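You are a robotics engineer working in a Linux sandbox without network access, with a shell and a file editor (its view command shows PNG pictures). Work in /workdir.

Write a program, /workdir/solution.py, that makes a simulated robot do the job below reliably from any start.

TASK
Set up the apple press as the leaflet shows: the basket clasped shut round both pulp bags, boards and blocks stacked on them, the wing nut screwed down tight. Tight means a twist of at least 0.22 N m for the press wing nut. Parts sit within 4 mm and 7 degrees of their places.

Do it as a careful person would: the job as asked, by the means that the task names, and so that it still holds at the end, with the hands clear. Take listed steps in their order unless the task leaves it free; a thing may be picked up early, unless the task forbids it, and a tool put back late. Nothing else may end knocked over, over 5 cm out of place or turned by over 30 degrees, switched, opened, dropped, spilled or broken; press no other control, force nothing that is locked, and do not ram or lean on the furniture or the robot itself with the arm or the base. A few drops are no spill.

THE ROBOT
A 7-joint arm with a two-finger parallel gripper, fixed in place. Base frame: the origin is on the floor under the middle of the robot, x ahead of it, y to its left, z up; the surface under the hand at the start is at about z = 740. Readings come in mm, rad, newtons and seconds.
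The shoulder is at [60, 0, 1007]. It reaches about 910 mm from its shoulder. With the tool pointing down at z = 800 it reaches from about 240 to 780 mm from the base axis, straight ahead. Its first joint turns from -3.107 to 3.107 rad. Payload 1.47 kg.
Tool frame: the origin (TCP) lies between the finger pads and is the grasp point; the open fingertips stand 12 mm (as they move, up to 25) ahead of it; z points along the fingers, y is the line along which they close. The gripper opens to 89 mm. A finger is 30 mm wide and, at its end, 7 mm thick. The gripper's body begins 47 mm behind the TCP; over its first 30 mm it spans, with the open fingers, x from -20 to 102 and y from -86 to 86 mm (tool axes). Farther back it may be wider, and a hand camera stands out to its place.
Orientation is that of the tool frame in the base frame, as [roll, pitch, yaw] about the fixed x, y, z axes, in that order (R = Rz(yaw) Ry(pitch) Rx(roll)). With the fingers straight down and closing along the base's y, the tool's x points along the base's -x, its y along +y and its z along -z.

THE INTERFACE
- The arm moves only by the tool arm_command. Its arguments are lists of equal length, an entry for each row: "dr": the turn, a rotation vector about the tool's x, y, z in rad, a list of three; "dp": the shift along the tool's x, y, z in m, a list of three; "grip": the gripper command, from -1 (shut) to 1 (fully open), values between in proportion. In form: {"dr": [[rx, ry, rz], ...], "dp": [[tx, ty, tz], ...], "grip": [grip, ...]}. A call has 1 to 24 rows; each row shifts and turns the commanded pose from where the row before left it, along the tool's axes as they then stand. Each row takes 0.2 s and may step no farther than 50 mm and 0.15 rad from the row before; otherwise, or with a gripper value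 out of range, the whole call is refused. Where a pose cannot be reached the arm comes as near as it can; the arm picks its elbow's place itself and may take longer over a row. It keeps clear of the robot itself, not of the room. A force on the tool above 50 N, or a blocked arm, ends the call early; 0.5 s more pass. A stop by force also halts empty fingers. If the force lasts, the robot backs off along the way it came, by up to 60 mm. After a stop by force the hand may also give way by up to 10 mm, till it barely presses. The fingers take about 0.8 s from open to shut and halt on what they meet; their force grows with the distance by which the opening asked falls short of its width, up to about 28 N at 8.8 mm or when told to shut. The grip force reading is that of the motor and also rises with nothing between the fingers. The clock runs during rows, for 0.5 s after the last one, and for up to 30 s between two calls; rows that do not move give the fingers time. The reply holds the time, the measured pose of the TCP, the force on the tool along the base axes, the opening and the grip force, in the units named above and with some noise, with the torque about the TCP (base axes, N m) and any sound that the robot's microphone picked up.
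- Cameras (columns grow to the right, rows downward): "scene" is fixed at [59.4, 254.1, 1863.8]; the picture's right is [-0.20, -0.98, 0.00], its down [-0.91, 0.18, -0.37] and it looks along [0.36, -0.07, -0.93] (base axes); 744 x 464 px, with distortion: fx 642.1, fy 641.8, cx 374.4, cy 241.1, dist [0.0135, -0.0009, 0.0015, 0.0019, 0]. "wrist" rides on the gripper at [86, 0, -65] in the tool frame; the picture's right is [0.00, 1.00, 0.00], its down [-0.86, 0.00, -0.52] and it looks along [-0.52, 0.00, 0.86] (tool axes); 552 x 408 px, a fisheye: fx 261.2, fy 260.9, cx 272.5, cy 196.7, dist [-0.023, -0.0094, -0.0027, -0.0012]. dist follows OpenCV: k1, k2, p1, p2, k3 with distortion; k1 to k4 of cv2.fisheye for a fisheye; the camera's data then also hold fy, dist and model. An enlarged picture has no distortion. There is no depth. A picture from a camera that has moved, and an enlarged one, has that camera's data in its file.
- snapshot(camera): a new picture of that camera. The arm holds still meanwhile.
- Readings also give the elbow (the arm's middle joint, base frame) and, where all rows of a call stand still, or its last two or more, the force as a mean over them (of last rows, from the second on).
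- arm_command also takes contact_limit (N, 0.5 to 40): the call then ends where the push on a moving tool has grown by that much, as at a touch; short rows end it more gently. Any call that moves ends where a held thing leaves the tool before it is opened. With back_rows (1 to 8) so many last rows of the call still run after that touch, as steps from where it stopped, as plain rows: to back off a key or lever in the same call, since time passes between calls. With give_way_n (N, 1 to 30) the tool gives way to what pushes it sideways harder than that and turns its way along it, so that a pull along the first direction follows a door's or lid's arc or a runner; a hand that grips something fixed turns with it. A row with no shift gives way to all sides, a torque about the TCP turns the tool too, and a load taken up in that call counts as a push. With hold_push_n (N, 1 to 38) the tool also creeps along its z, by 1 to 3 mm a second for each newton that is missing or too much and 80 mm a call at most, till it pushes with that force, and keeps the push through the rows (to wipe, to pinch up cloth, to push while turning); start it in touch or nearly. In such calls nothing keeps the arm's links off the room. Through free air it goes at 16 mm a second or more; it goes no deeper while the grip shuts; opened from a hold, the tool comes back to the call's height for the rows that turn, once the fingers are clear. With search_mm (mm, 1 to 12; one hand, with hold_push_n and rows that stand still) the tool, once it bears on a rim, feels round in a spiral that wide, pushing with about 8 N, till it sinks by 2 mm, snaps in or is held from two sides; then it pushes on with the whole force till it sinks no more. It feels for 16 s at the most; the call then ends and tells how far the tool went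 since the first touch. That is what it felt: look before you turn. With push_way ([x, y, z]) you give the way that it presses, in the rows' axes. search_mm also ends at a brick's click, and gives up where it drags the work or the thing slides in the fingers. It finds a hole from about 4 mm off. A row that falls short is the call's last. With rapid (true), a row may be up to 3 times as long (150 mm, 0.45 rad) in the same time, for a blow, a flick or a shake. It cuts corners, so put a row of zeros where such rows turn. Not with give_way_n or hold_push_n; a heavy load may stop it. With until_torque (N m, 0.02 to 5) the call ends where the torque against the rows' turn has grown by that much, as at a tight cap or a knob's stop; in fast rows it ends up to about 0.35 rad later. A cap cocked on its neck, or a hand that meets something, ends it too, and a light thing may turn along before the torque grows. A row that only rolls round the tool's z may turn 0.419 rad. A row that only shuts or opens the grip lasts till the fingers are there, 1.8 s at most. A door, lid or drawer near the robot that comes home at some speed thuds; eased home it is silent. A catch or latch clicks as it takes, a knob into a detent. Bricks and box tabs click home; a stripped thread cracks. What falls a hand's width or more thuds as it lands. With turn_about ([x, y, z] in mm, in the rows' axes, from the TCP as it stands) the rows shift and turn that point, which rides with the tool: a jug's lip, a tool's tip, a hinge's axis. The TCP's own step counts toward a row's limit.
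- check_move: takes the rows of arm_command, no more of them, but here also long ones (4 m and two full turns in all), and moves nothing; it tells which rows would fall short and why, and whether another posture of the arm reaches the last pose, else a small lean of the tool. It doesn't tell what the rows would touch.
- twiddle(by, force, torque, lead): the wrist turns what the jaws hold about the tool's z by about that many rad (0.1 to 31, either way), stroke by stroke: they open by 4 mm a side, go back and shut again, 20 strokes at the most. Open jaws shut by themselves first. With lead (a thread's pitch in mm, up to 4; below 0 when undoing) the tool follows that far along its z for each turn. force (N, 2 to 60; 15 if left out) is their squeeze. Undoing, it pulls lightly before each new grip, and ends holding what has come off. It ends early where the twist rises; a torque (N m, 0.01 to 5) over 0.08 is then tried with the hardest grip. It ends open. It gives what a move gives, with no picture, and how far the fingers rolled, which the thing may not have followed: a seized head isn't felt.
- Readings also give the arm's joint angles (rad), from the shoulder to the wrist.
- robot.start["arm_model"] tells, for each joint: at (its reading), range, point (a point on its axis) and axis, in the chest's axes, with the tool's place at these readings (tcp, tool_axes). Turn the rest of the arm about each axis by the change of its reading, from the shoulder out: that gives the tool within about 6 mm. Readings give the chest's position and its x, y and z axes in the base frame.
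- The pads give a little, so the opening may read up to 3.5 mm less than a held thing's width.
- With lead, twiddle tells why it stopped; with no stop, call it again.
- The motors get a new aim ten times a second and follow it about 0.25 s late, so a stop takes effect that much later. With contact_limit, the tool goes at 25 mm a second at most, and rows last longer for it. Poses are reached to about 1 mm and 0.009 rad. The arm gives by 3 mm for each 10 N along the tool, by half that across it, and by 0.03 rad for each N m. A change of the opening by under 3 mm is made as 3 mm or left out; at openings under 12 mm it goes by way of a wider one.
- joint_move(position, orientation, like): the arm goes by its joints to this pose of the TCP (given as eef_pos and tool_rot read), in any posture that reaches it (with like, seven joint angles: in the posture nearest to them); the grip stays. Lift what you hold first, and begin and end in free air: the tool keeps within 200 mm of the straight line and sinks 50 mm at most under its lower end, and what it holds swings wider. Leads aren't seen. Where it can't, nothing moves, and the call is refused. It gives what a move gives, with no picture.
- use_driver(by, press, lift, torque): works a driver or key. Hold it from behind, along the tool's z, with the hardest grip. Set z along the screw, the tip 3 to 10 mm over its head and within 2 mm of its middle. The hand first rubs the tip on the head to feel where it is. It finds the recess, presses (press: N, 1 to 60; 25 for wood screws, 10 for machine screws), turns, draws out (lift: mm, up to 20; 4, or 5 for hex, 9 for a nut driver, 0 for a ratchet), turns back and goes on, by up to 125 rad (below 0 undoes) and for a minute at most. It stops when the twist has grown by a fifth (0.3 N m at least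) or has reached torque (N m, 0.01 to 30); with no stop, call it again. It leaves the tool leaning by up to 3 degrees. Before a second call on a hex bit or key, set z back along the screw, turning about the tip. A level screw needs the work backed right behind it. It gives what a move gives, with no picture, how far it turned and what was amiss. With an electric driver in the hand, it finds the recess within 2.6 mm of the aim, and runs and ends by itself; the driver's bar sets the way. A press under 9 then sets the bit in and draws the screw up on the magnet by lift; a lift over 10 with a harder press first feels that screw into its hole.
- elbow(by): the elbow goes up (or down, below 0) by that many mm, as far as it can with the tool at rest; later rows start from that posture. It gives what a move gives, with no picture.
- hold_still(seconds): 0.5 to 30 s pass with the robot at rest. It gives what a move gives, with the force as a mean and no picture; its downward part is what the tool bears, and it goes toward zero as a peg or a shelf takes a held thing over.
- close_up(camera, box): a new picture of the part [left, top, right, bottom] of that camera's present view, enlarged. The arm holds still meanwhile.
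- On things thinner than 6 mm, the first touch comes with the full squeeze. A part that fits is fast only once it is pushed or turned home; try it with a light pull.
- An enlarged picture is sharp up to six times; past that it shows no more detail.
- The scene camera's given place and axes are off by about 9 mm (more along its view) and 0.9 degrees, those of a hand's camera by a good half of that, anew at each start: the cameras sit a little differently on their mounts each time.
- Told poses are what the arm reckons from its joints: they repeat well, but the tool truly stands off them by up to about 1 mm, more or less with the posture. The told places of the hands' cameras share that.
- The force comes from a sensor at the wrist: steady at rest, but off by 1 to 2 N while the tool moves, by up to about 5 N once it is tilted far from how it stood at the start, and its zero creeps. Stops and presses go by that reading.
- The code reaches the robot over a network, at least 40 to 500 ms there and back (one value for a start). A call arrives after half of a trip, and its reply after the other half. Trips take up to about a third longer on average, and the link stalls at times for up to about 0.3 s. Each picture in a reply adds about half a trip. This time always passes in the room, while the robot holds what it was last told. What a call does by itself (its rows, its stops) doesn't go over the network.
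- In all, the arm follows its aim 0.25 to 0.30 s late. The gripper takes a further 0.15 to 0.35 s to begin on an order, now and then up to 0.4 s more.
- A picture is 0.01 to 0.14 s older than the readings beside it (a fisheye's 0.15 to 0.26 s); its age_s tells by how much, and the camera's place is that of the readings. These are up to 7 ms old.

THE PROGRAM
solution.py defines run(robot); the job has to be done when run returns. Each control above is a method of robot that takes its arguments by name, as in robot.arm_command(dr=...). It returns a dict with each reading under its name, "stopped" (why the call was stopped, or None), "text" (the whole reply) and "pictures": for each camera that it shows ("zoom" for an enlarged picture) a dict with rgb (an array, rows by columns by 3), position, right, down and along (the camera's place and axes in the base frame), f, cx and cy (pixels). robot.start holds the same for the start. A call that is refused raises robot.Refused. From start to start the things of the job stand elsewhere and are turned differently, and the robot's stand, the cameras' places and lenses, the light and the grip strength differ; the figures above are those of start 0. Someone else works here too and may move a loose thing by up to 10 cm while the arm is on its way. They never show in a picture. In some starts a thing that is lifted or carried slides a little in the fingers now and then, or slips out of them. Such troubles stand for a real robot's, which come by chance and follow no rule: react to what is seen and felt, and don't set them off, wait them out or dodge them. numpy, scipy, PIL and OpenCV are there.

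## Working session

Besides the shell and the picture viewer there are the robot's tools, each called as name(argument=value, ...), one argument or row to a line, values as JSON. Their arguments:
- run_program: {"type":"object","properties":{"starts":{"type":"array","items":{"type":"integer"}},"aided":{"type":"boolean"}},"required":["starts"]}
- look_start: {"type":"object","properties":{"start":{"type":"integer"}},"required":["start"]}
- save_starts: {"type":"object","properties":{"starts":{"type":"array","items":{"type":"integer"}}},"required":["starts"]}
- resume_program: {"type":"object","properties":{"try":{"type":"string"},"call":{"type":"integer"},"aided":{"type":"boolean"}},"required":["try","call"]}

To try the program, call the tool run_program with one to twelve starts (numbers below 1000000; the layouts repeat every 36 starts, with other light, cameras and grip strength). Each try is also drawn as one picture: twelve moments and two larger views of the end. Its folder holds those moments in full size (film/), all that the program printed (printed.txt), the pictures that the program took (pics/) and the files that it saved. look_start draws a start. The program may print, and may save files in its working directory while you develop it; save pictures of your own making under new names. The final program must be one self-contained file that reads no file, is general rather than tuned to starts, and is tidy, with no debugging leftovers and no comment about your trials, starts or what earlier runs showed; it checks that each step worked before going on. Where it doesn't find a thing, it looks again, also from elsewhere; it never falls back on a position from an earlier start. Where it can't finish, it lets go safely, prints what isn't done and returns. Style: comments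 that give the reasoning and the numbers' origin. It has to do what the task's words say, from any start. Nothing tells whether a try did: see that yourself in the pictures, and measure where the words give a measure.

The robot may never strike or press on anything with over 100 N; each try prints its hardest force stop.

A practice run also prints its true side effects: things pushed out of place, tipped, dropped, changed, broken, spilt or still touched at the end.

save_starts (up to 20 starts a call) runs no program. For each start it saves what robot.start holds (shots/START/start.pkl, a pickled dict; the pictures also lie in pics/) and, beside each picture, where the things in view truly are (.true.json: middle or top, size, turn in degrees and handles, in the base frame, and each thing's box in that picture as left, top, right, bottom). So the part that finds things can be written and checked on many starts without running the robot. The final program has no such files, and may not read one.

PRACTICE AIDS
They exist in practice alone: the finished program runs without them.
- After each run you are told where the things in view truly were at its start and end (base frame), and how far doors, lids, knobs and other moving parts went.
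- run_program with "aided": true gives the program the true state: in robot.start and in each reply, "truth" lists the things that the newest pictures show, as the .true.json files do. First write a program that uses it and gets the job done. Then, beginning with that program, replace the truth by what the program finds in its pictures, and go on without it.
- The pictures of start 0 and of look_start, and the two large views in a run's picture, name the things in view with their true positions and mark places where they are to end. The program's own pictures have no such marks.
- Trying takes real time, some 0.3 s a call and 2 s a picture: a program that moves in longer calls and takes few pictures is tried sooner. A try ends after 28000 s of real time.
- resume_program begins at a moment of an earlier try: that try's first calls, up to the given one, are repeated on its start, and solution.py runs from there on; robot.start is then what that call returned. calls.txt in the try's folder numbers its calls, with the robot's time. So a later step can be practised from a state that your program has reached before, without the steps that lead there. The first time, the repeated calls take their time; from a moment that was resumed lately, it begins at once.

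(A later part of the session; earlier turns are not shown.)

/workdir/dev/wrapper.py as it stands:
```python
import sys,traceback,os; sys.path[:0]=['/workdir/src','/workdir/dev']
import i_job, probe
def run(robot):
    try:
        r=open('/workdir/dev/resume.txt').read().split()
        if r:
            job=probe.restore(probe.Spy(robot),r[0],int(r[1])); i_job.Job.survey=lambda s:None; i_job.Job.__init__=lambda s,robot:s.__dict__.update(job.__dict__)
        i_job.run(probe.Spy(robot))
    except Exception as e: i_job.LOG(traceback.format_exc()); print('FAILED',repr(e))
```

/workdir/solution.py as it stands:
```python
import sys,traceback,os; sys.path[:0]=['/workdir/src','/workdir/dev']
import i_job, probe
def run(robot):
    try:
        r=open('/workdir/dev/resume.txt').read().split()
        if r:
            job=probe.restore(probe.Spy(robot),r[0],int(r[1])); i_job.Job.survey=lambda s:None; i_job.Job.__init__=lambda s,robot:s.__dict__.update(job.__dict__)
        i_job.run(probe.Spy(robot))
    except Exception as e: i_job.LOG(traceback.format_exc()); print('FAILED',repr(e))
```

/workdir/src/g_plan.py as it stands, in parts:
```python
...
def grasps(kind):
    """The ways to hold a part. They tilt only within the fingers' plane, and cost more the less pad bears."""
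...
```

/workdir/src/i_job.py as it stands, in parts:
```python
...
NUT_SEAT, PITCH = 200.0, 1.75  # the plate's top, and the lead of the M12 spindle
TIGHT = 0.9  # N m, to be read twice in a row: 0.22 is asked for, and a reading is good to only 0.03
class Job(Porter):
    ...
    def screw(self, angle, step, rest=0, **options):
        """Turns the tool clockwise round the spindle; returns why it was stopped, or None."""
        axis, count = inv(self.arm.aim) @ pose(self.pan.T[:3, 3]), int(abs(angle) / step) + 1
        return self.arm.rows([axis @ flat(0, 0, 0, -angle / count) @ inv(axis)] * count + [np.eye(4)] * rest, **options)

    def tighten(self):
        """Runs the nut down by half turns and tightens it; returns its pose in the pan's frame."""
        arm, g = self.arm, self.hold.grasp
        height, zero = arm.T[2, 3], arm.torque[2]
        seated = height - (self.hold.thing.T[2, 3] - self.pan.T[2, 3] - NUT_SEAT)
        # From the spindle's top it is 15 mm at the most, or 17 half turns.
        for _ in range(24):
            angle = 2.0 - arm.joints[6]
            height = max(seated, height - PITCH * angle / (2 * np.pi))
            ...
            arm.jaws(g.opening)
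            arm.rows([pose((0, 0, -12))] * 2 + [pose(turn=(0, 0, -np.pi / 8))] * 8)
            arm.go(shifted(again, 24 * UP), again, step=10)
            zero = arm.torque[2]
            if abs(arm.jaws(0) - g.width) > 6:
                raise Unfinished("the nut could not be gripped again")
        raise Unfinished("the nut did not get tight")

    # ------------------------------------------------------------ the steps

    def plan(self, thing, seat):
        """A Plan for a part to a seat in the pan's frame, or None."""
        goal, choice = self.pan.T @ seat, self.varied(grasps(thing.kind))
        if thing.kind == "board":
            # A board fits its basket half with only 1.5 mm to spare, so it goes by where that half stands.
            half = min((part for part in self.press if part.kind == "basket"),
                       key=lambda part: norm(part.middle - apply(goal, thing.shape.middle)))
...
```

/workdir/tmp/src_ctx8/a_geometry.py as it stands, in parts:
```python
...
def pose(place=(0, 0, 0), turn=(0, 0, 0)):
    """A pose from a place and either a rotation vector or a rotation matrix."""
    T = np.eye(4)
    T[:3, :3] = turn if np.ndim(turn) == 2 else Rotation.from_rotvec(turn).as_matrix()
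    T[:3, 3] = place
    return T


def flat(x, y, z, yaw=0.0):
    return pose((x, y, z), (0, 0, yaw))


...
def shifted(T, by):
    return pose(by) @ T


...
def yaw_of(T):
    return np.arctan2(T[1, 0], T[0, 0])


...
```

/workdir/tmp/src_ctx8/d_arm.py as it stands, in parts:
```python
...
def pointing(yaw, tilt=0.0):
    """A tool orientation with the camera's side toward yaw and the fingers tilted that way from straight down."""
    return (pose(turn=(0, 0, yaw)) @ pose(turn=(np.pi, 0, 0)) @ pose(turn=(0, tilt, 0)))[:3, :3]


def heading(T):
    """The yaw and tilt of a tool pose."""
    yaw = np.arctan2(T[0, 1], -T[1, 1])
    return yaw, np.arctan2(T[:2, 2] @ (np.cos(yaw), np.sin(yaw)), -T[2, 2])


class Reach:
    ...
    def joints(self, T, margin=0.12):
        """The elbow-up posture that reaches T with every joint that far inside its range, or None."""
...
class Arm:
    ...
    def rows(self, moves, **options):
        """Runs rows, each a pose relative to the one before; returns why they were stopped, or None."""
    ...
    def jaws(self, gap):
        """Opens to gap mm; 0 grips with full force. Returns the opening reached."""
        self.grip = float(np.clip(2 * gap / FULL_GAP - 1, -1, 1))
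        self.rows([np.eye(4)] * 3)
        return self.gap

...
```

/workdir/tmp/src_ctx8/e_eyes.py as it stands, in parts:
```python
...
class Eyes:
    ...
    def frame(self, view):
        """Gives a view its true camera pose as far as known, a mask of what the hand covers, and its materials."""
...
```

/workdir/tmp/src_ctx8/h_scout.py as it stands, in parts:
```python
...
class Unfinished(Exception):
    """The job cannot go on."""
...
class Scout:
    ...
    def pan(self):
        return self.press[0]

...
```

```bash
cd /workdir; grep -n -i "sound\|crack\|click\|thud" runs/035_start10/log.txt | head -5; n=$(grep -n "^slow" runs/035_start10/log.txt | head -1 | cut -d: -f1); sed -n "$((n-3)),$((n+330))p" runs/035_start10/log.txt | grep -v "^slow" | awk 'NR%3==0' | cut -c1-120; grep -n "lowered\|^stroke" runs/035_start10/log.txt | head -15
```

```text
    1195.2 [550.4  76.2 979.4] F [ 0.2 -0.6 -0.2] T [  7. -20.  14.] gap 30.5 q3,7 [-1.5 -0.9]  
    1198.8 [550.4  76.2 979.3] F [-0.2 -0.5 -0.3] T [ 7.  8. 18.] gap 30.5 q3,7 [-1.5 -0.8]  
    1202.5 [550.4  76.2 979.3] F [-0.1 -0.5 -0.2] T [  3. -16.  19.] gap 30.5 q3,7 [-1.5 -0.8]  
    1206.1 [550.6  76.3 979.7] F [ 0.2 -0.6 -0.4] T [  1. -23.  13.] gap 30.5 q3,7 [-1.5 -0.8]  
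    1209.7 [550.6  76.3 979.7] F [-0.1 -0.6 -0.3] T [ 9.  6. 25.] gap 30.5 q3,7 [-1.5 -0.7]  
    1213.3 [550.7  76.3 979.6] F [-0.1 -0.5 -0.5] T [ 9. 13.  7.] gap 30.5 q3,7 [-1.5 -0.7]  
    1216.9 [550.7  76.3 979.6] F [-0.  -0.7 -0.4] T [12. 14. 19.] gap 30.5 q3,7 [-1.5 -0.6]  
    1220.5 [550.7  76.3 979.6] F [ 0.1 -0.5 -0.5] T [ -2. -15.  34.] gap 30.5 q3,7 [-1.5 -0.6]  
    1224.1 [550.8  76.3 979.6] F [ 0.2 -0.5 -0.6] T [ 6. -8. 37.] gap 30.5 q3,7 [-1.5 -0.5]  
    1227.7 [550.9  76.4 979.6] F [ 0.3 -0.6 -0.6] T [ 8. -4. 32.] gap 30.7 q3,7 [-1.5 -0.5]  
    1231.2 [550.9  76.4 979.5] F [ 1.9  1.1 -0.7] T [  8. -10.  30.] gap 31.2 q3,7 [-1.5 -0.4]  
    1234.9 [550.9  76.2 979.5] F [ 0.1 -0.6 -0.5] T [ 8.  4. 26.] gap 31.7 q3,7 [-1.6 -0.4]  
    1238.5 [550.9  76.2 979.5] F [ 0.2 -0.4 -0.6] T [ 0. -4. 23.] gap 31.7 q3,7 [-1.6 -0.3]  
    1242.0 [551.   76.2 979.5] F [ 0.1 -0.4 -0.7] T [ 6.  3. 21.] gap 31.9 q3,7 [-1.6 -0.3]  
    1245.6 [551.1  76.2 979.5] F [ 0.2 -0.2 -0.6] T [ 5. -1. 18.] gap 31.9 q3,7 [-1.6 -0.2]  
    1249.2 [551.1  76.2 979.5] F [ 2.3 -1.5 -0.8] T [ 6. -1. 16.] gap 31.9 q3,7 [-1.6 -0.2]  
    1252.8 [551.1  76.2 979.5] F [ 0.7 -0.9 -0.7] T [ 1. -8. 11.] gap 31.7 q3,7 [-1.6 -0.1]  
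    1256.4 [550.8  75.8 979.5] F [ 0.3 -0.9 -0.6] T [ 5.  4. 10.] gap 31.7 q3,7 [-1.6 -0.1]  
    1260.0 [550.8  75.8 979.6] F [ 0.1 -0.5 -0.7] T [ 4. -4.  5.] gap 31.2 q3,7 [-1.6 -0. ]  
    1263.6 [550.7  75.7 979.7] F [ 2.  -1.7 -0.8] T [ 7. -5. -4.] gap 30.7 q3,7 [-1.6 -0. ]  
    1267.2 [550.8  75.8 979.7] F [ 0.4 -1.8 -0.8] T [ 0.  3. 26.] gap 30.5 q3,7 [-1.6  0. ]  
    1270.8 [550.8  75.7 979.7] F [ 2.3 -1.7 -0.6] T [ 6.  1. 42.] gap 30.7 q3,7 [-1.6  0.1]  
    1274.4 [550.7  75.7 979.7] F [ 0.1 -0.8 -0.5] T [10. -6. 51.] gap 30.7 q3,7 [-1.6  0.1]  
    1278.0 [550.8  75.7 979.8] F [-2.  -2.2  0.4] T [ 3.  6. 60.] gap 30.7 q3,7 [-1.6  0.2]  
    1281.6 [550.8  75.7 980.1] F [-1.6 -3.   0.6] T [-1.  8. 68.] gap 30.7 q3,7 [-1.6  0.2]  
    1285.2 [550.6  75.7 980.3] F [-0.2 -1.5  0.2] T [ 1.  1. 57.] gap 30.7 q3,7 [-1.6  0.3]  
    1288.8 [550.8  75.6 980.9] F [-2.6 -3.1  3.5] T [ 6.  5. 57.] gap 31.2 q3,7 [-1.6  0.3]  
    1292.5 [550.7  75.8 981.8] F [-2.  -3.4  4.7] T [18.  1. 56.] gap 31.2 q3,7 [-1.7  0.3]  
    1296.1 [550.7  75.7 982.3] F [-0.3 -2.3  5.7] T [13. -5. 43.] gap 31.7 q3,7 [-1.7  0.4]  
    1299.7 [551.1  75.7 982.6] F [-0.  -1.8  5.3] T [-3.  2. 31.] gap 31.7 q3,7 [-1.7  0.4]  
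    1303.3 [551.6  75.7 983. ] F [-1.2 -2.5  5.5] T [16. -5. 29.] gap 31.9 q3,7 [-1.7  0.5]  
    1306.9 [552.   75.6 983. ] F [ 1.4 -2.6  5.2] T [-3.  3. 22.] gap 31.9 q3,7 [-1.7  0.5]  
    1310.5 [552.   75.7 983. ] F [ 1.5 -2.4  4.8] T [-18.   4.  16.] gap 31.9 q3,7 [-1.7  0.6]  
    1314.1 [551.8  75.6 983. ] F [ 0.1 -1.6  5.3] T [-9.  1. 10.] gap 31.7 q3,7 [-1.7  0.6]  
    1317.7 [551.7  75.5 983. ] F [ 1.  -1.7  4.8] T [-4. -1.  7.] gap 31.7 q3,7 [-1.7  0.7]  
    1321.3 [551.7  75.5 982.9] F [ 0.7 -1.8  4.9] T [-10.  -2.  -1.] gap 31.2 q3,7 [-1.7  0.7]  
    1324.8 [551.5  75.4 982.9] F [ 1.3 -2.1  4.8] T [ 5.  2. -4.] gap 30.5 q3,7 [-1.7  0.8]  
    1328.5 [551.5  75.4 982.8] F [ 1.4 -2.4  5. ] T [ 4. -6. 31.] gap 30.5 q3,7 [-1.7  0.8]  
    1332.0 [551.6  75.3 982.7] F [ 0.4 -2.3  5.2] T [-4.  4. 31.] gap 30.7 q3,7 [-1.8  0.8]  
    1335.7 [551.5  75.3 982.7] F [-0.1 -2.3  5.2] T [ 2. -4. 28.] gap 31.2 q3,7 [-1.8  0.9]  
    1339.2 [551.5  75.3 982.6] F [ 0.  -1.8  5.5] T [ 3.  0. 25.] gap 31.7 q3,7 [-1.8  0.9]  
    1342.8 [551.5  75.2 982.6] F [-2.4 -3.   6.2] T [-6.  9. 21.] gap 31.9 q3,7 [-1.8  1. ]  
    1346.4 [551.5  75.2 982.6] F [-1.1 -3.8  5.8] T [-3. -3. 19.] gap 31.9 q3,7 [-1.8  1. ]  
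    1350.0 [551.6  75.  982.6] F [-2.7 -3.4  6.3] T [ 3.  2. 11.] gap 31.9 q3,7 [-1.8  1.1]  
    1353.6 [551.3  75.2 982.6] F [-1.8 -3.6  6.1] T [-3. -1. 14.] gap 31.9 q3,7 [-1.8  1.1]  
    1357.2 [551.4  75.1 982.6] F [-1.7 -3.5  5.9] T [-5.  2.  8.] gap 31.7 q3,7 [-1.8  1.2]  
    1360.8 [551.4  75.  982.7] F [-2.9 -3.1  6.3] T [7. 4. 0.] gap 31.2 q3,7 [-1.8  1.2]  
    1364.4 [551.4  74.9 982.7] F [-2.9 -3.   6.3] T [3. 4. 1.] gap 30.7 q3,7 [-1.8  1.3]  
    1368.0 [551.2  75.1 982.7] F [-3.4 -3.4  6.3] T [0. 7. 6.] gap 30.5 q3,7 [-1.9  1.3]  
    1371.6 [550.7  75.3 982.9] F [-3.7 -3.8  6.6] T [ 3.  9. 41.] gap 30.7 q3,7 [-1.9  1.4]  
    1375.2 [550.5  75.7 983. ] F [-3.8 -3.4  6.6] T [ 4. 12. 39.] gap 31.2 q3,7 [-1.9  1.4]  
    1378.8 [550.6  75.5 983. ] F [-5.5 -2.7  7.3] T [ 2.  8. 32.] gap 31.7 q3,7 [-1.9  1.5]  
    1382.4 [550.5  75.6 983.1] F [-3.2 -3.   6.3] T [ 3. -6. 23.] gap 31.7 q3,7 [-1.9  1.5]  
    1386.0 [550.8  75.9 982.9] F [-3.1 -1.8  5.8] T [-4.  3. 24.] gap 31.9 q3,7 [-1.9  1.6]  
    1389.6 [550.8  76.  983. ] F [-3.2 -1.5  6. ] T [ 1.  2. 18.] gap 31.9 q3,7 [-1.9  1.6]  
    1393.3 [550.8  75.9 982.9] F [-3.2 -2.2  6.1] T [ 3.  4. 12.] gap 31.9 q3,7 [-1.9  1.7]  
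31:  lowered [ 0.2 -0.4 -3.2] drop 0.0 True
34:stroke 1.55 0.03 8.2 8.8
40:stroke 1.56 0.03 6.2 7.9
46:stroke 1.58 0.03 5.4 7.1
52:stroke 1.57 0.02 6.1 6.2
58:stroke 1.58 0.03 5.4 5.3
64:stroke 1.58 0.03 4.3 4.4
70:stroke 1.57 0.03 1.1 3.5
76:stroke 1.58 0.03 2.6 2.7
82:stroke 1.59 0.04 1.6 1.8
88:stroke 1.59 0.03 0.5 0.9
94:stroke 1.59 0.04 0.3 0.1
100:stroke 1.58 0.07 -0.8 0.0
576:stroke 2.86 0.19 0.4 0.0
928:stroke 2.86 0.16 0.0 0.0
```

```bash
cd /workdir; sed -n 1,45p runs/035_start10/log.txt | cut -c1-170; for r in runs/03[0-3]_start*; do echo $r $(grep -B1 "^slow" $r/log.txt | tail -2 | head -1 | cut -c1-40); done
```

```text
checkpoint 414
== nut cost 0.0 drop 0 [66.2  0. ] [134.8   0. ] [-0.  -0.  31.7]
    990.7 [ 484.    75.3 1025.2] F [-0.1 -0.3 -0.8] T [ 3. -6.  2.] gap 44.9 q3,7 [-0.7  0.6]  
    997.3 [ 365.6 -294.7  994.4] F [-0.4 -0.2 -0.7] T [ 3. -7.  1.] gap 44.9 q3,7 [-1.2 -1.2]  
    998.3 [ 365.6 -294.6  994.4] F [-0.2 -0.2 -0.7] T [ 1. -3.  2.] gap 44.9 q3,7 [-1.2 -1.2]  
  press [550.9  75.5 739.8] [0. 0. 0. 0.] 0.00 n0
sight nut [ 335.2 -353.6  751.8] [-1.8  2.8  0. ] 0.82 0.60
    #0 err nut [ 0.2  1.4 -0.2] y-0.0 lean 0.0/0
    1002.4 [ 335.6 -353.   800.9] F [ 0.  -0.3 -0.7] T [ 4. -6.  1.] gap 44.9 q3,7 [-1.6 -1.2]  
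sight nut [ 335.5 -356.2  751.8] [ 0.4 -2.6  0. ] 0.91 0.74
    #1 err nut [ 0.5 -1.2 -0.2] y0.2 lean 0.0/0
    1004.1 [ 335.8 -355.9  801.1] F [-0.3 -0.3 -0.7] T [ 6. -5.  1.] gap 44.9 q3,7 [-1.6 -1.3]  
    1006.5 [ 336.1 -356.   770.6] F [ 0.  -0.3 -0.3] T [ 5. -2.  1.] gap 44.4 q3,7 [-1.7 -1.2]  
    1008.3 [ 336.  -355.7  770.7] F [-0.3  0.  -0.4] T [11. -4.  2.] gap 30.5 q3,7 [-1.7 -1.2]  
  resting [1.2 0.2 0.9] [0.2 0.  0.1] 0.70
    #2 err nut [ 0.6 -1.8 -0.2] y0.3 lean 0.0/0
    1011.1 [ 335.4 -355.8  800.3] F [ 0.  -0.3 -2.8] T [5. 0. 0.] gap 30.5 q3,7 [-1.6 -1.2]  
    1017.8 [526.3 -61.5 890.1] F [-0.1 -0.5 -2.5] T [ 6. -3.  1.] gap 30.5 q3,7 [-1.4 -1.4]  
    1018.6 [526.2 -61.7 889.6] F [-0.2 -0.4 -2.6] T [ 6. -1.  1.] gap 30.5 q3,7 [-1.4 -1.4]  
  press [550.8  76.  739.6] [-0.   0.5 -0.2  0. ] 0.63 n212
    1022.0 [ 589.6   36.4 1003.8] F [ 0.1 -0.3 -2.4] T [ 8. -3.  1.] gap 30.5 q3,7 [-1.4 -1.7]  
  held [-0.2 -0.   8.1 -0.1 -2.7  0.3] 0.64 n305
  press [550.2  75.9 740.1] [-0.7  0.3  0.2  0. ] 0.69 n222
    #4 err nut [ 1.3 -0.4 -0.1] y-0.7 lean 2.7/0 pan [ 0.2 -0.1  0.1] y0.3 lean 0.0/0
    1024.9 [ 551.    75.9 1003.4] F [-0.1 -0.3 -2.4] T [6. 1. 1.] gap 30.5 q3,7 [-1.4 -1.6]  
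  held [-0.4  0.   0.3  0.1  2.1 -0.2] 0.78 n522
  press [550.7  75.7 740.4] [ 0.5 -0.2  0.6 -0. ] 0.73 n457
    #5 err nut [ 1.  -0.1 -0.9] y-0.1 lean 2.4/3 pan [ 0.7 -0.3  0.4] y0.3 lean 0.0/0
    1026.9 [ 549.8   76.7 1004.5] F [-0.1 -0.5 -2.5] T [10. -4.  1.] gap 30.5 q3,7 [-1.3 -1.6]  
    1029.9 [550.1  76.1 989.5] F [-0.6 -0.1 -2.8] T [ 3. -5.  1.] gap 30.5 q3,7 [-1.4 -1.5] stopped in row 12: the force on the tool changed by as much as was asked; the 
  lowered [ 0.2 -0.4 -3.2] drop 0.0 True
    1035.3 [550.7  75.5 988. ] F [-0.4 -0.9  2.6] T [6. 4. 4.] gap 30.5 q3,7 [-1.8  1.2]  
    1036.5 [550.7  75.5 987.9] F [-1.2 -0.9  2.5] T [14. -4.  4.] gap 30.5 q3,7 [-1.8  1.6]  
stroke 1.55 0.03 8.2 8.8
    1038.5 [550.7  75.5 987.9] F [ 0.1 -0.4 -0.7] T [ 6. -2.  1.] gap 45.1 q3,7 [-1.8  1.6]  
    1041.2 [ 550.7   75.8 1010.5] F [-0.2 -0.2 -0.6] T [ 2. -5.  1.] gap 45.1 q3,7 [-1.4 -1.2]  
    1042.8 [550.7  75.6 987.2] F [ 0.  -0.5 -0.3] T [ 8. -1.  1.] gap 45.1 q3,7 [-1.4 -1.2]  
    1044.6 [550.5  75.6 987.1] F [-0.4 -0.7 -0.4] T [7. 2. 1.] gap 30.5 q3,7 [-1.4 -1.2]  
    1050.0 [550.3  75.9 985.9] F [-4.5 -0.1  4.5] T [5. 3. 4.] gap 30.5 q3,7 [-1.8  1.6]  
stroke 1.56 0.03 6.2 7.9
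    1052.0 [550.3  75.9 985.9] F [-0.1 -0.3 -0.5] T [ 6. -2.  1.] gap 45.1 q3,7 [-1.8  1.6]  
    1054.6 [ 550.6   75.2 1008.6] F [ 0.3 -0.4 -0.7] T [6. 4. 1.] gap 45.1 q3,7 [-1.4 -1.2]  
    1056.2 [551.1  75.1 986.4] F [ 0.  -0.4 -0.4] T [6. 0. 1.] gap 45.1 q3,7 [-1.4 -1.2]  
    1057.8 [550.8  74.8 986.2] F [-0.9 -0.7 -0.3] T [6. 6. 1.] gap 30.5 q3,7 [-1.4 -1.2]  
    1063.2 [550.4  76.6 985.1] F [-2.1  1.3  3.4] T [5. 8. 4.] gap 30.5 q3,7 [-1.9  1.6]  
runs/030_start18 1526.7 [502.7 205.9 970.9] F [ 0.1 -
runs/030_start8 1264.6 [560.3 99.8 973. ] F [0.2 0.
runs/031_start1
runs/031_start3 1172.5 [550.8 55.1 969.2] F [-0.2 -
runs/031_start4 1294.0 [546.3 7.6 972.1] F [-0.7 -
runs/031_start5
runs/032_start1 1226.6 [396. 537.3 969.8] F [-0.2
runs/032_start5
runs/032_start6 1118.4 [485.3 443.2 971.6] F [ 0.4 -
runs/032_start7 1314.9 [560.1 -50. 970.2] F [ 0.3 -
runs/033_start10 1253.3 [550.6 76.3 970.9] F [-0.4 -
runs/033_start11 1243.2 [379.5 476.3 968.5] F [ 0.6 -
runs/033_start12 1395.5 [559.8 50.2 972. ] F [ 0.4 -
runs/033_start13
runs/033_start14 1494.9 [554.3 2.7 971.6] F [-0. -
runs/033_start16 1218.7 [558. 38.7 969.8] F [-0.3 -
runs/033_start17 1241.8 [553.7 -20.5 970.9] F [1.1 0.
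runs/033_start5 1323.1 [416.2 422.7 969.4] F [ 0.1 -
```

```bash
cd /workdir; python - <<'EOF'
p='src/i_job.py'; s=open(p).read()
old=s[s.index('    def tighten(self):'):s.index('    # ------------------------------------------------------------ the steps')]
new='''    def wind(self, zero):
        """Turns the nut on by a degree at a time, as far as the wrist goes; returns whether it got tight.

        The pads slip round the hub from about 0.3 N m, and then drive the nut by its wings.
        """
        twists = [0]
        while self.arm.joints[6] < 2.85 and len(twists) < 300:
            self.screw(0.018, 0.02, rest=2)
            twists.append(self.arm.torque[2] - zero)
            LOG("slow", self.arm.joints[6].round(2).item(), twists[-1].round(2).item(), round(self.arm.T[2, 3], 1))  # build: drop
            if min(twists[-2:]) > TIGHT:
                return True
        return False

    def tighten(self):
        """Runs the nut down by half turns and tightens it; returns its pose in the pan's frame."""
        arm, g = self.arm, self.hold.grasp
        level, zero = self.hold.thing.T[2, 3], arm.torque[2]
        # From the spindle's top it is 15 mm at the most, or 17 half turns.
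        for _ in range(24):
            angle = 2.0 - arm.joints[6]
            level = max(self.pan.T[2, 3] + NUT_SEAT, level - PITCH * angle / (2 * np.pi))
            # A light push lets the thread catch. Running free, the twist stays under 0.06 N m.
            if self.screw(angle, 0.135, hold_push_n=4, until_torque=0.1):
                arm.aim = arm.T
                if self.wind(zero):
                    return flat(0, 0, NUT_SEAT, yaw_of(inv(self.pan.T) @ arm.T @ inv(g.T)))
            LOG("stroke", arm.joints[6].round(2).item(), (arm.torque[2] - zero).round(2).item(), round(arm.T[2, 3], 1), round(level, 1))  # build: drop
            # The open fingers rise over the wings, go back by half a turn and grip the hub again.
            self.hold = None
            again = pose((*self.pan.T[:2, 3], level + g.T[2, 3]), pointing(heading(arm.T)[0] + np.pi))
            arm.aim = arm.T
            arm.jaws(g.opening)
            arm.rows([pose((0, 0, -12))] * 2 + [pose(turn=(0, 0, -np.pi / 8))] * 8)
            arm.go(shifted(again, 24 * UP), again, step=10)
            zero = arm.torque[2]
            if abs(arm.jaws(0) - g.width) > 6:
                raise Unfinished("the nut could not be gripped again")
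        raise Unfinished("the nut did not get tight")

'''
s=s.replace(old,new)
import re
s=re.sub(r'TIGHT = 0.9 .*','TIGHT = 0.35  # N m, to be read twice in a row: 0.22 is asked for, and a reading may be 0.1 off while the pads slip',s)
open(p,'w').write(s)
EOF
echo "033_start10 414" > dev/resume.txt
```

```text
(no output)
```

```bash
cd /workdir; for r in runs/03[0-3]_start*; do grep -q "^slow" $r/log.txt && echo $r $(grep -c "^slow" $r/log.txt) $(tail -12 $r/log.txt | grep "wide\|seated" | cut -c1-100); done; grep -n "^def settle" -A22 src/*.py | cut -c1-170
```

```text
runs/030_start18 17 seated [-0.3 0.1 -0.6 0.2 0.3 1.3] 0.68 n1159
runs/030_start8 17 seated [-0.2 -0.9 -0.6 0. 0.4 1.1] 0.72 n1160
runs/031_start3 22 seated [ 0.7 0.5 -0.9 -0.1 -0.4 1. ] 0.68 n1143
runs/031_start4 24 seated [ 0.1 0.4 -0.6 -0.1 -0.7 0.9] 0.72 n1149
runs/032_start1 15 seated [ 0.2 -0. -0.2 -0.2 0.6 1.3] 0.73 n1163
runs/032_start6 17 seated [-0.1 -0.3 -0.5 0.3 0.1 1.1] 0.73 n1179
runs/032_start7 12 seated [-0.2 0.4 -0.6 0.3 0.3 1.4] 0.75 n1158
runs/033_start10 50 wide 0.37 0.36 [-0.2 0. -0.8 0. -0. -0. ] seated [-0.2 -0. -0.8 1.7 -0.5 1.7] 0.37 n1149
runs/033_start11 25 seated [-0.2 0.7 -0.5 0.2 0.2 2.6] 0.73 n1173
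runs/033_start12 24 seated [ 0.5 0.3 -1. -0.2 -0.5 1.3] 0.69 n1162
runs/033_start14 30 seated [ 0.1 -0.5 -0.9 0.2 0.8 0.7] 0.72 n1176
runs/033_start16 18 seated [ 0.1 0.4 -0.7 0.2 0.1 1.6] 0.73 n1159
runs/033_start17 15 seated [-0.2 0.6 -0.7 0.3 0.6 1.5] 0.70 n1155
runs/033_start5 15 seated [-0.6 -0.1 -0.3 0.2 0.2 1.3] 0.66 n1154
src/e_eyes.py:48:def settle(views, shape, T, others=(), slide=4.0, twist=5.0, widely=False):
src/e_eyes.py-49-    """Fits a thing that rests on a level support, within about slide mm and twist degrees: (pose, Fit)."""
src/e_eyes.py-50-    pivot = apply(T, shape.middle)
src/e_eyes.py-51-
src/e_eyes.py-52-    def moved(x):
src/e_eyes.py-53-        return nudged(T, pivot, (x[0], x[1], 0), (0, 0, rad(x[2])))
src/e_eyes.py-54-
src/e_eyes.py-55-    task = ([term(view, shape, moved, others) for view in views], [slide, slide, twist],
src/e_eyes.py-56-            2.5 * max(slide, rad(twist) * shape.radius / 2))
src/e_eyes.py-57-    fit = fit_widely(*task, 3) if widely else Fit(*task)
src/e_eyes.py-58-    return moved(fit.x), fit
src/e_eyes.py-59-
src/e_eyes.py-60-
src/e_eyes.py-61-class Eyes:
src/e_eyes.py-62-    """Takes pictures with the hand camera and learns how it truly sits on its mount."""
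src/e_eyes.py-63-
src/e_eyes.py-64-    def __init__(self, robot, arm):
src/e_eyes.py-65-        self.robot, self.arm = robot, arm
src/e_eyes.py-66-        self.mount = inv(arm.T) @ View(robot.start["pictures"]["wrist"]).told
src/e_eyes.py-67-        self.nudge, self.bare, self.fingers = np.eye(4), None, []
src/e_eyes.py-68-        self.first = self._view(robot.start["pictures"]["wrist"])
src/e_eyes.py-69-        self.bare = table_colour([self.first])
src/e_eyes.py-70-
```

resume_program(
  try="033_start10",
  call=414,
  aided=true,
)

```text
start 10: the program ran to its end; ended at 1326 s after 168 calls; force stops 0; side effects: none; picture: runs/036_start10/film.png
truly, at the start (base frame, mm): press pan middle [541.0, 76.0, 847.0], turned -90.0 degrees; basket half middle [463.0, 348.0, 787.0], turned -98.0 degrees; steel clasp middle [568.0, -297.0, 769.0], turned -128.0 degrees; apple pulp bag middle [605.0, 487.0, 784.0], turned 20.0 degrees; half-moon board middle [335.0, 367.0, 747.0], turned -9.0 degrees; basket half middle [593.0, 321.0, 787.0], turned -104.0 degrees; steel clasp middle [537.0, -337.0, 769.0], turned -128.0 degrees; apple pulp bag middle [502.0, 521.0, 784.0], turned -93.0 degrees; half-moon board middle [344.0, 486.0, 747.0], turned -47.0 degrees; press block middle [576.0, -68.0, 750.0], turned -3.0 degrees; press block middle [518.0, -125.0, 750.0], turned -178.0 degrees; press block middle [576.0, -192.0, 750.0], turned 40.0 degrees; press block middle [329.0, -198.0, 750.0], turned -77.0 degrees; thrust plate middle [359.0, 65.0, 748.0], turned -138.0 degrees; press wing nut middle [335.0, -355.0, 752.0], turned -114.0 degrees; clasp holder middle [553.0, -316.0, 752.0], turned -128.0 degrees
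truly, at the end (base frame, mm): press pan middle [541.0, 76.0, 847.0], turned -90.0 degrees; basket half middle [518.0, 76.0, 829.0], turned 90.0 degrees; steel clasp middle [550.0, 148.0, 863.0], turned -89.0 degrees; half-moon board middle [581.0, 77.0, 877.0], turned -90.0 degrees; basket half middle [583.0, 76.0, 829.0], turned -90.0 degrees; steel clasp middle [550.0, 4.0, 863.0], turned -93.0 degrees; apple pulp bag middle [519.0, 77.0, 826.0], turned 90.0 degrees; half-moon board middle [518.0, 75.0, 877.0], turned 92.0 degrees; press block middle [550.0, 54.0, 894.0], turned 0.0 degrees; press block middle [550.0, 97.0, 894.0], turned 179.0 degrees; press block middle [571.0, 74.0, 914.0], turned 89.0 degrees; press block middle [527.0, 75.0, 914.0], turned 89.0 degrees; thrust plate middle [550.0, 75.0, 932.0], turned 122.0 degrees; press wing nut middle [550.0, 76.0, 952.0], turned 71.0 degrees
FINAL half(0,1,0,0d) clasp(0,0,0,1d) board(-1,0,0,0d) half(0,2,0,0d) clasp(0,0,0,-3d) bag(1,1,0,0d) board(-1,2,0,2d) block(1,0,0,0d) block(0,0,0,-1d) block(2,0,0,-1d) block(-1,2,0,-1d) plate(1,0,0,0d) nut(0,0,0,0d)
```

```bash
cd /workdir; echo -n > dev/resume.txt; grep -h "^slow\|^stroke" runs/036_start10/log.txt | awk '{ if ($1=="stroke") printf "ST %s %s %s; ", $3,$4,$5; else printf "%s ", $3*100}' | cut -c1-1200; echo; tail -12 runs/036_start10/log.txt | grep "wide\|seated"
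```

```text
ST 0.01 981.2 951.0; ST 0.03 980.4 950.1; ST 0.04 980.4 949.3; ST 0.03 980.6 948.4; ST 0.03 978.7 947.5; ST 0.03 979.0 946.6; ST 0.0 977.0 945.8; ST 0.03 975.0 944.9; ST 0.03 975.8 944.0; ST 0.0 974.5 943.2; ST 0.04 973.3 942.3; ST 0.08 972.8 941.4; 11 18 13 19 9 8 20 22 18 12 25 10 22 26 21 16 29 28 19 30 26 35 28 34 33 31 31 29 29 29 28 25 26 25 19 22 19 20 21 19 18 16 14 14 13 9 11 10 8 5 6 5 1 11 31 35 36 36 

  wide 0.36 0.72 [-0.4 -0.2 -1.2  0.   0.   0.6]
  seated [-0.4 -0.2 -1.2  0.2  0.5 32.7] 0.72 n1128
```

```bash
cd /workdir
cmp solution.py dev/wrapper.py; cat dev/resume.txt
```

```text
(no output)
```

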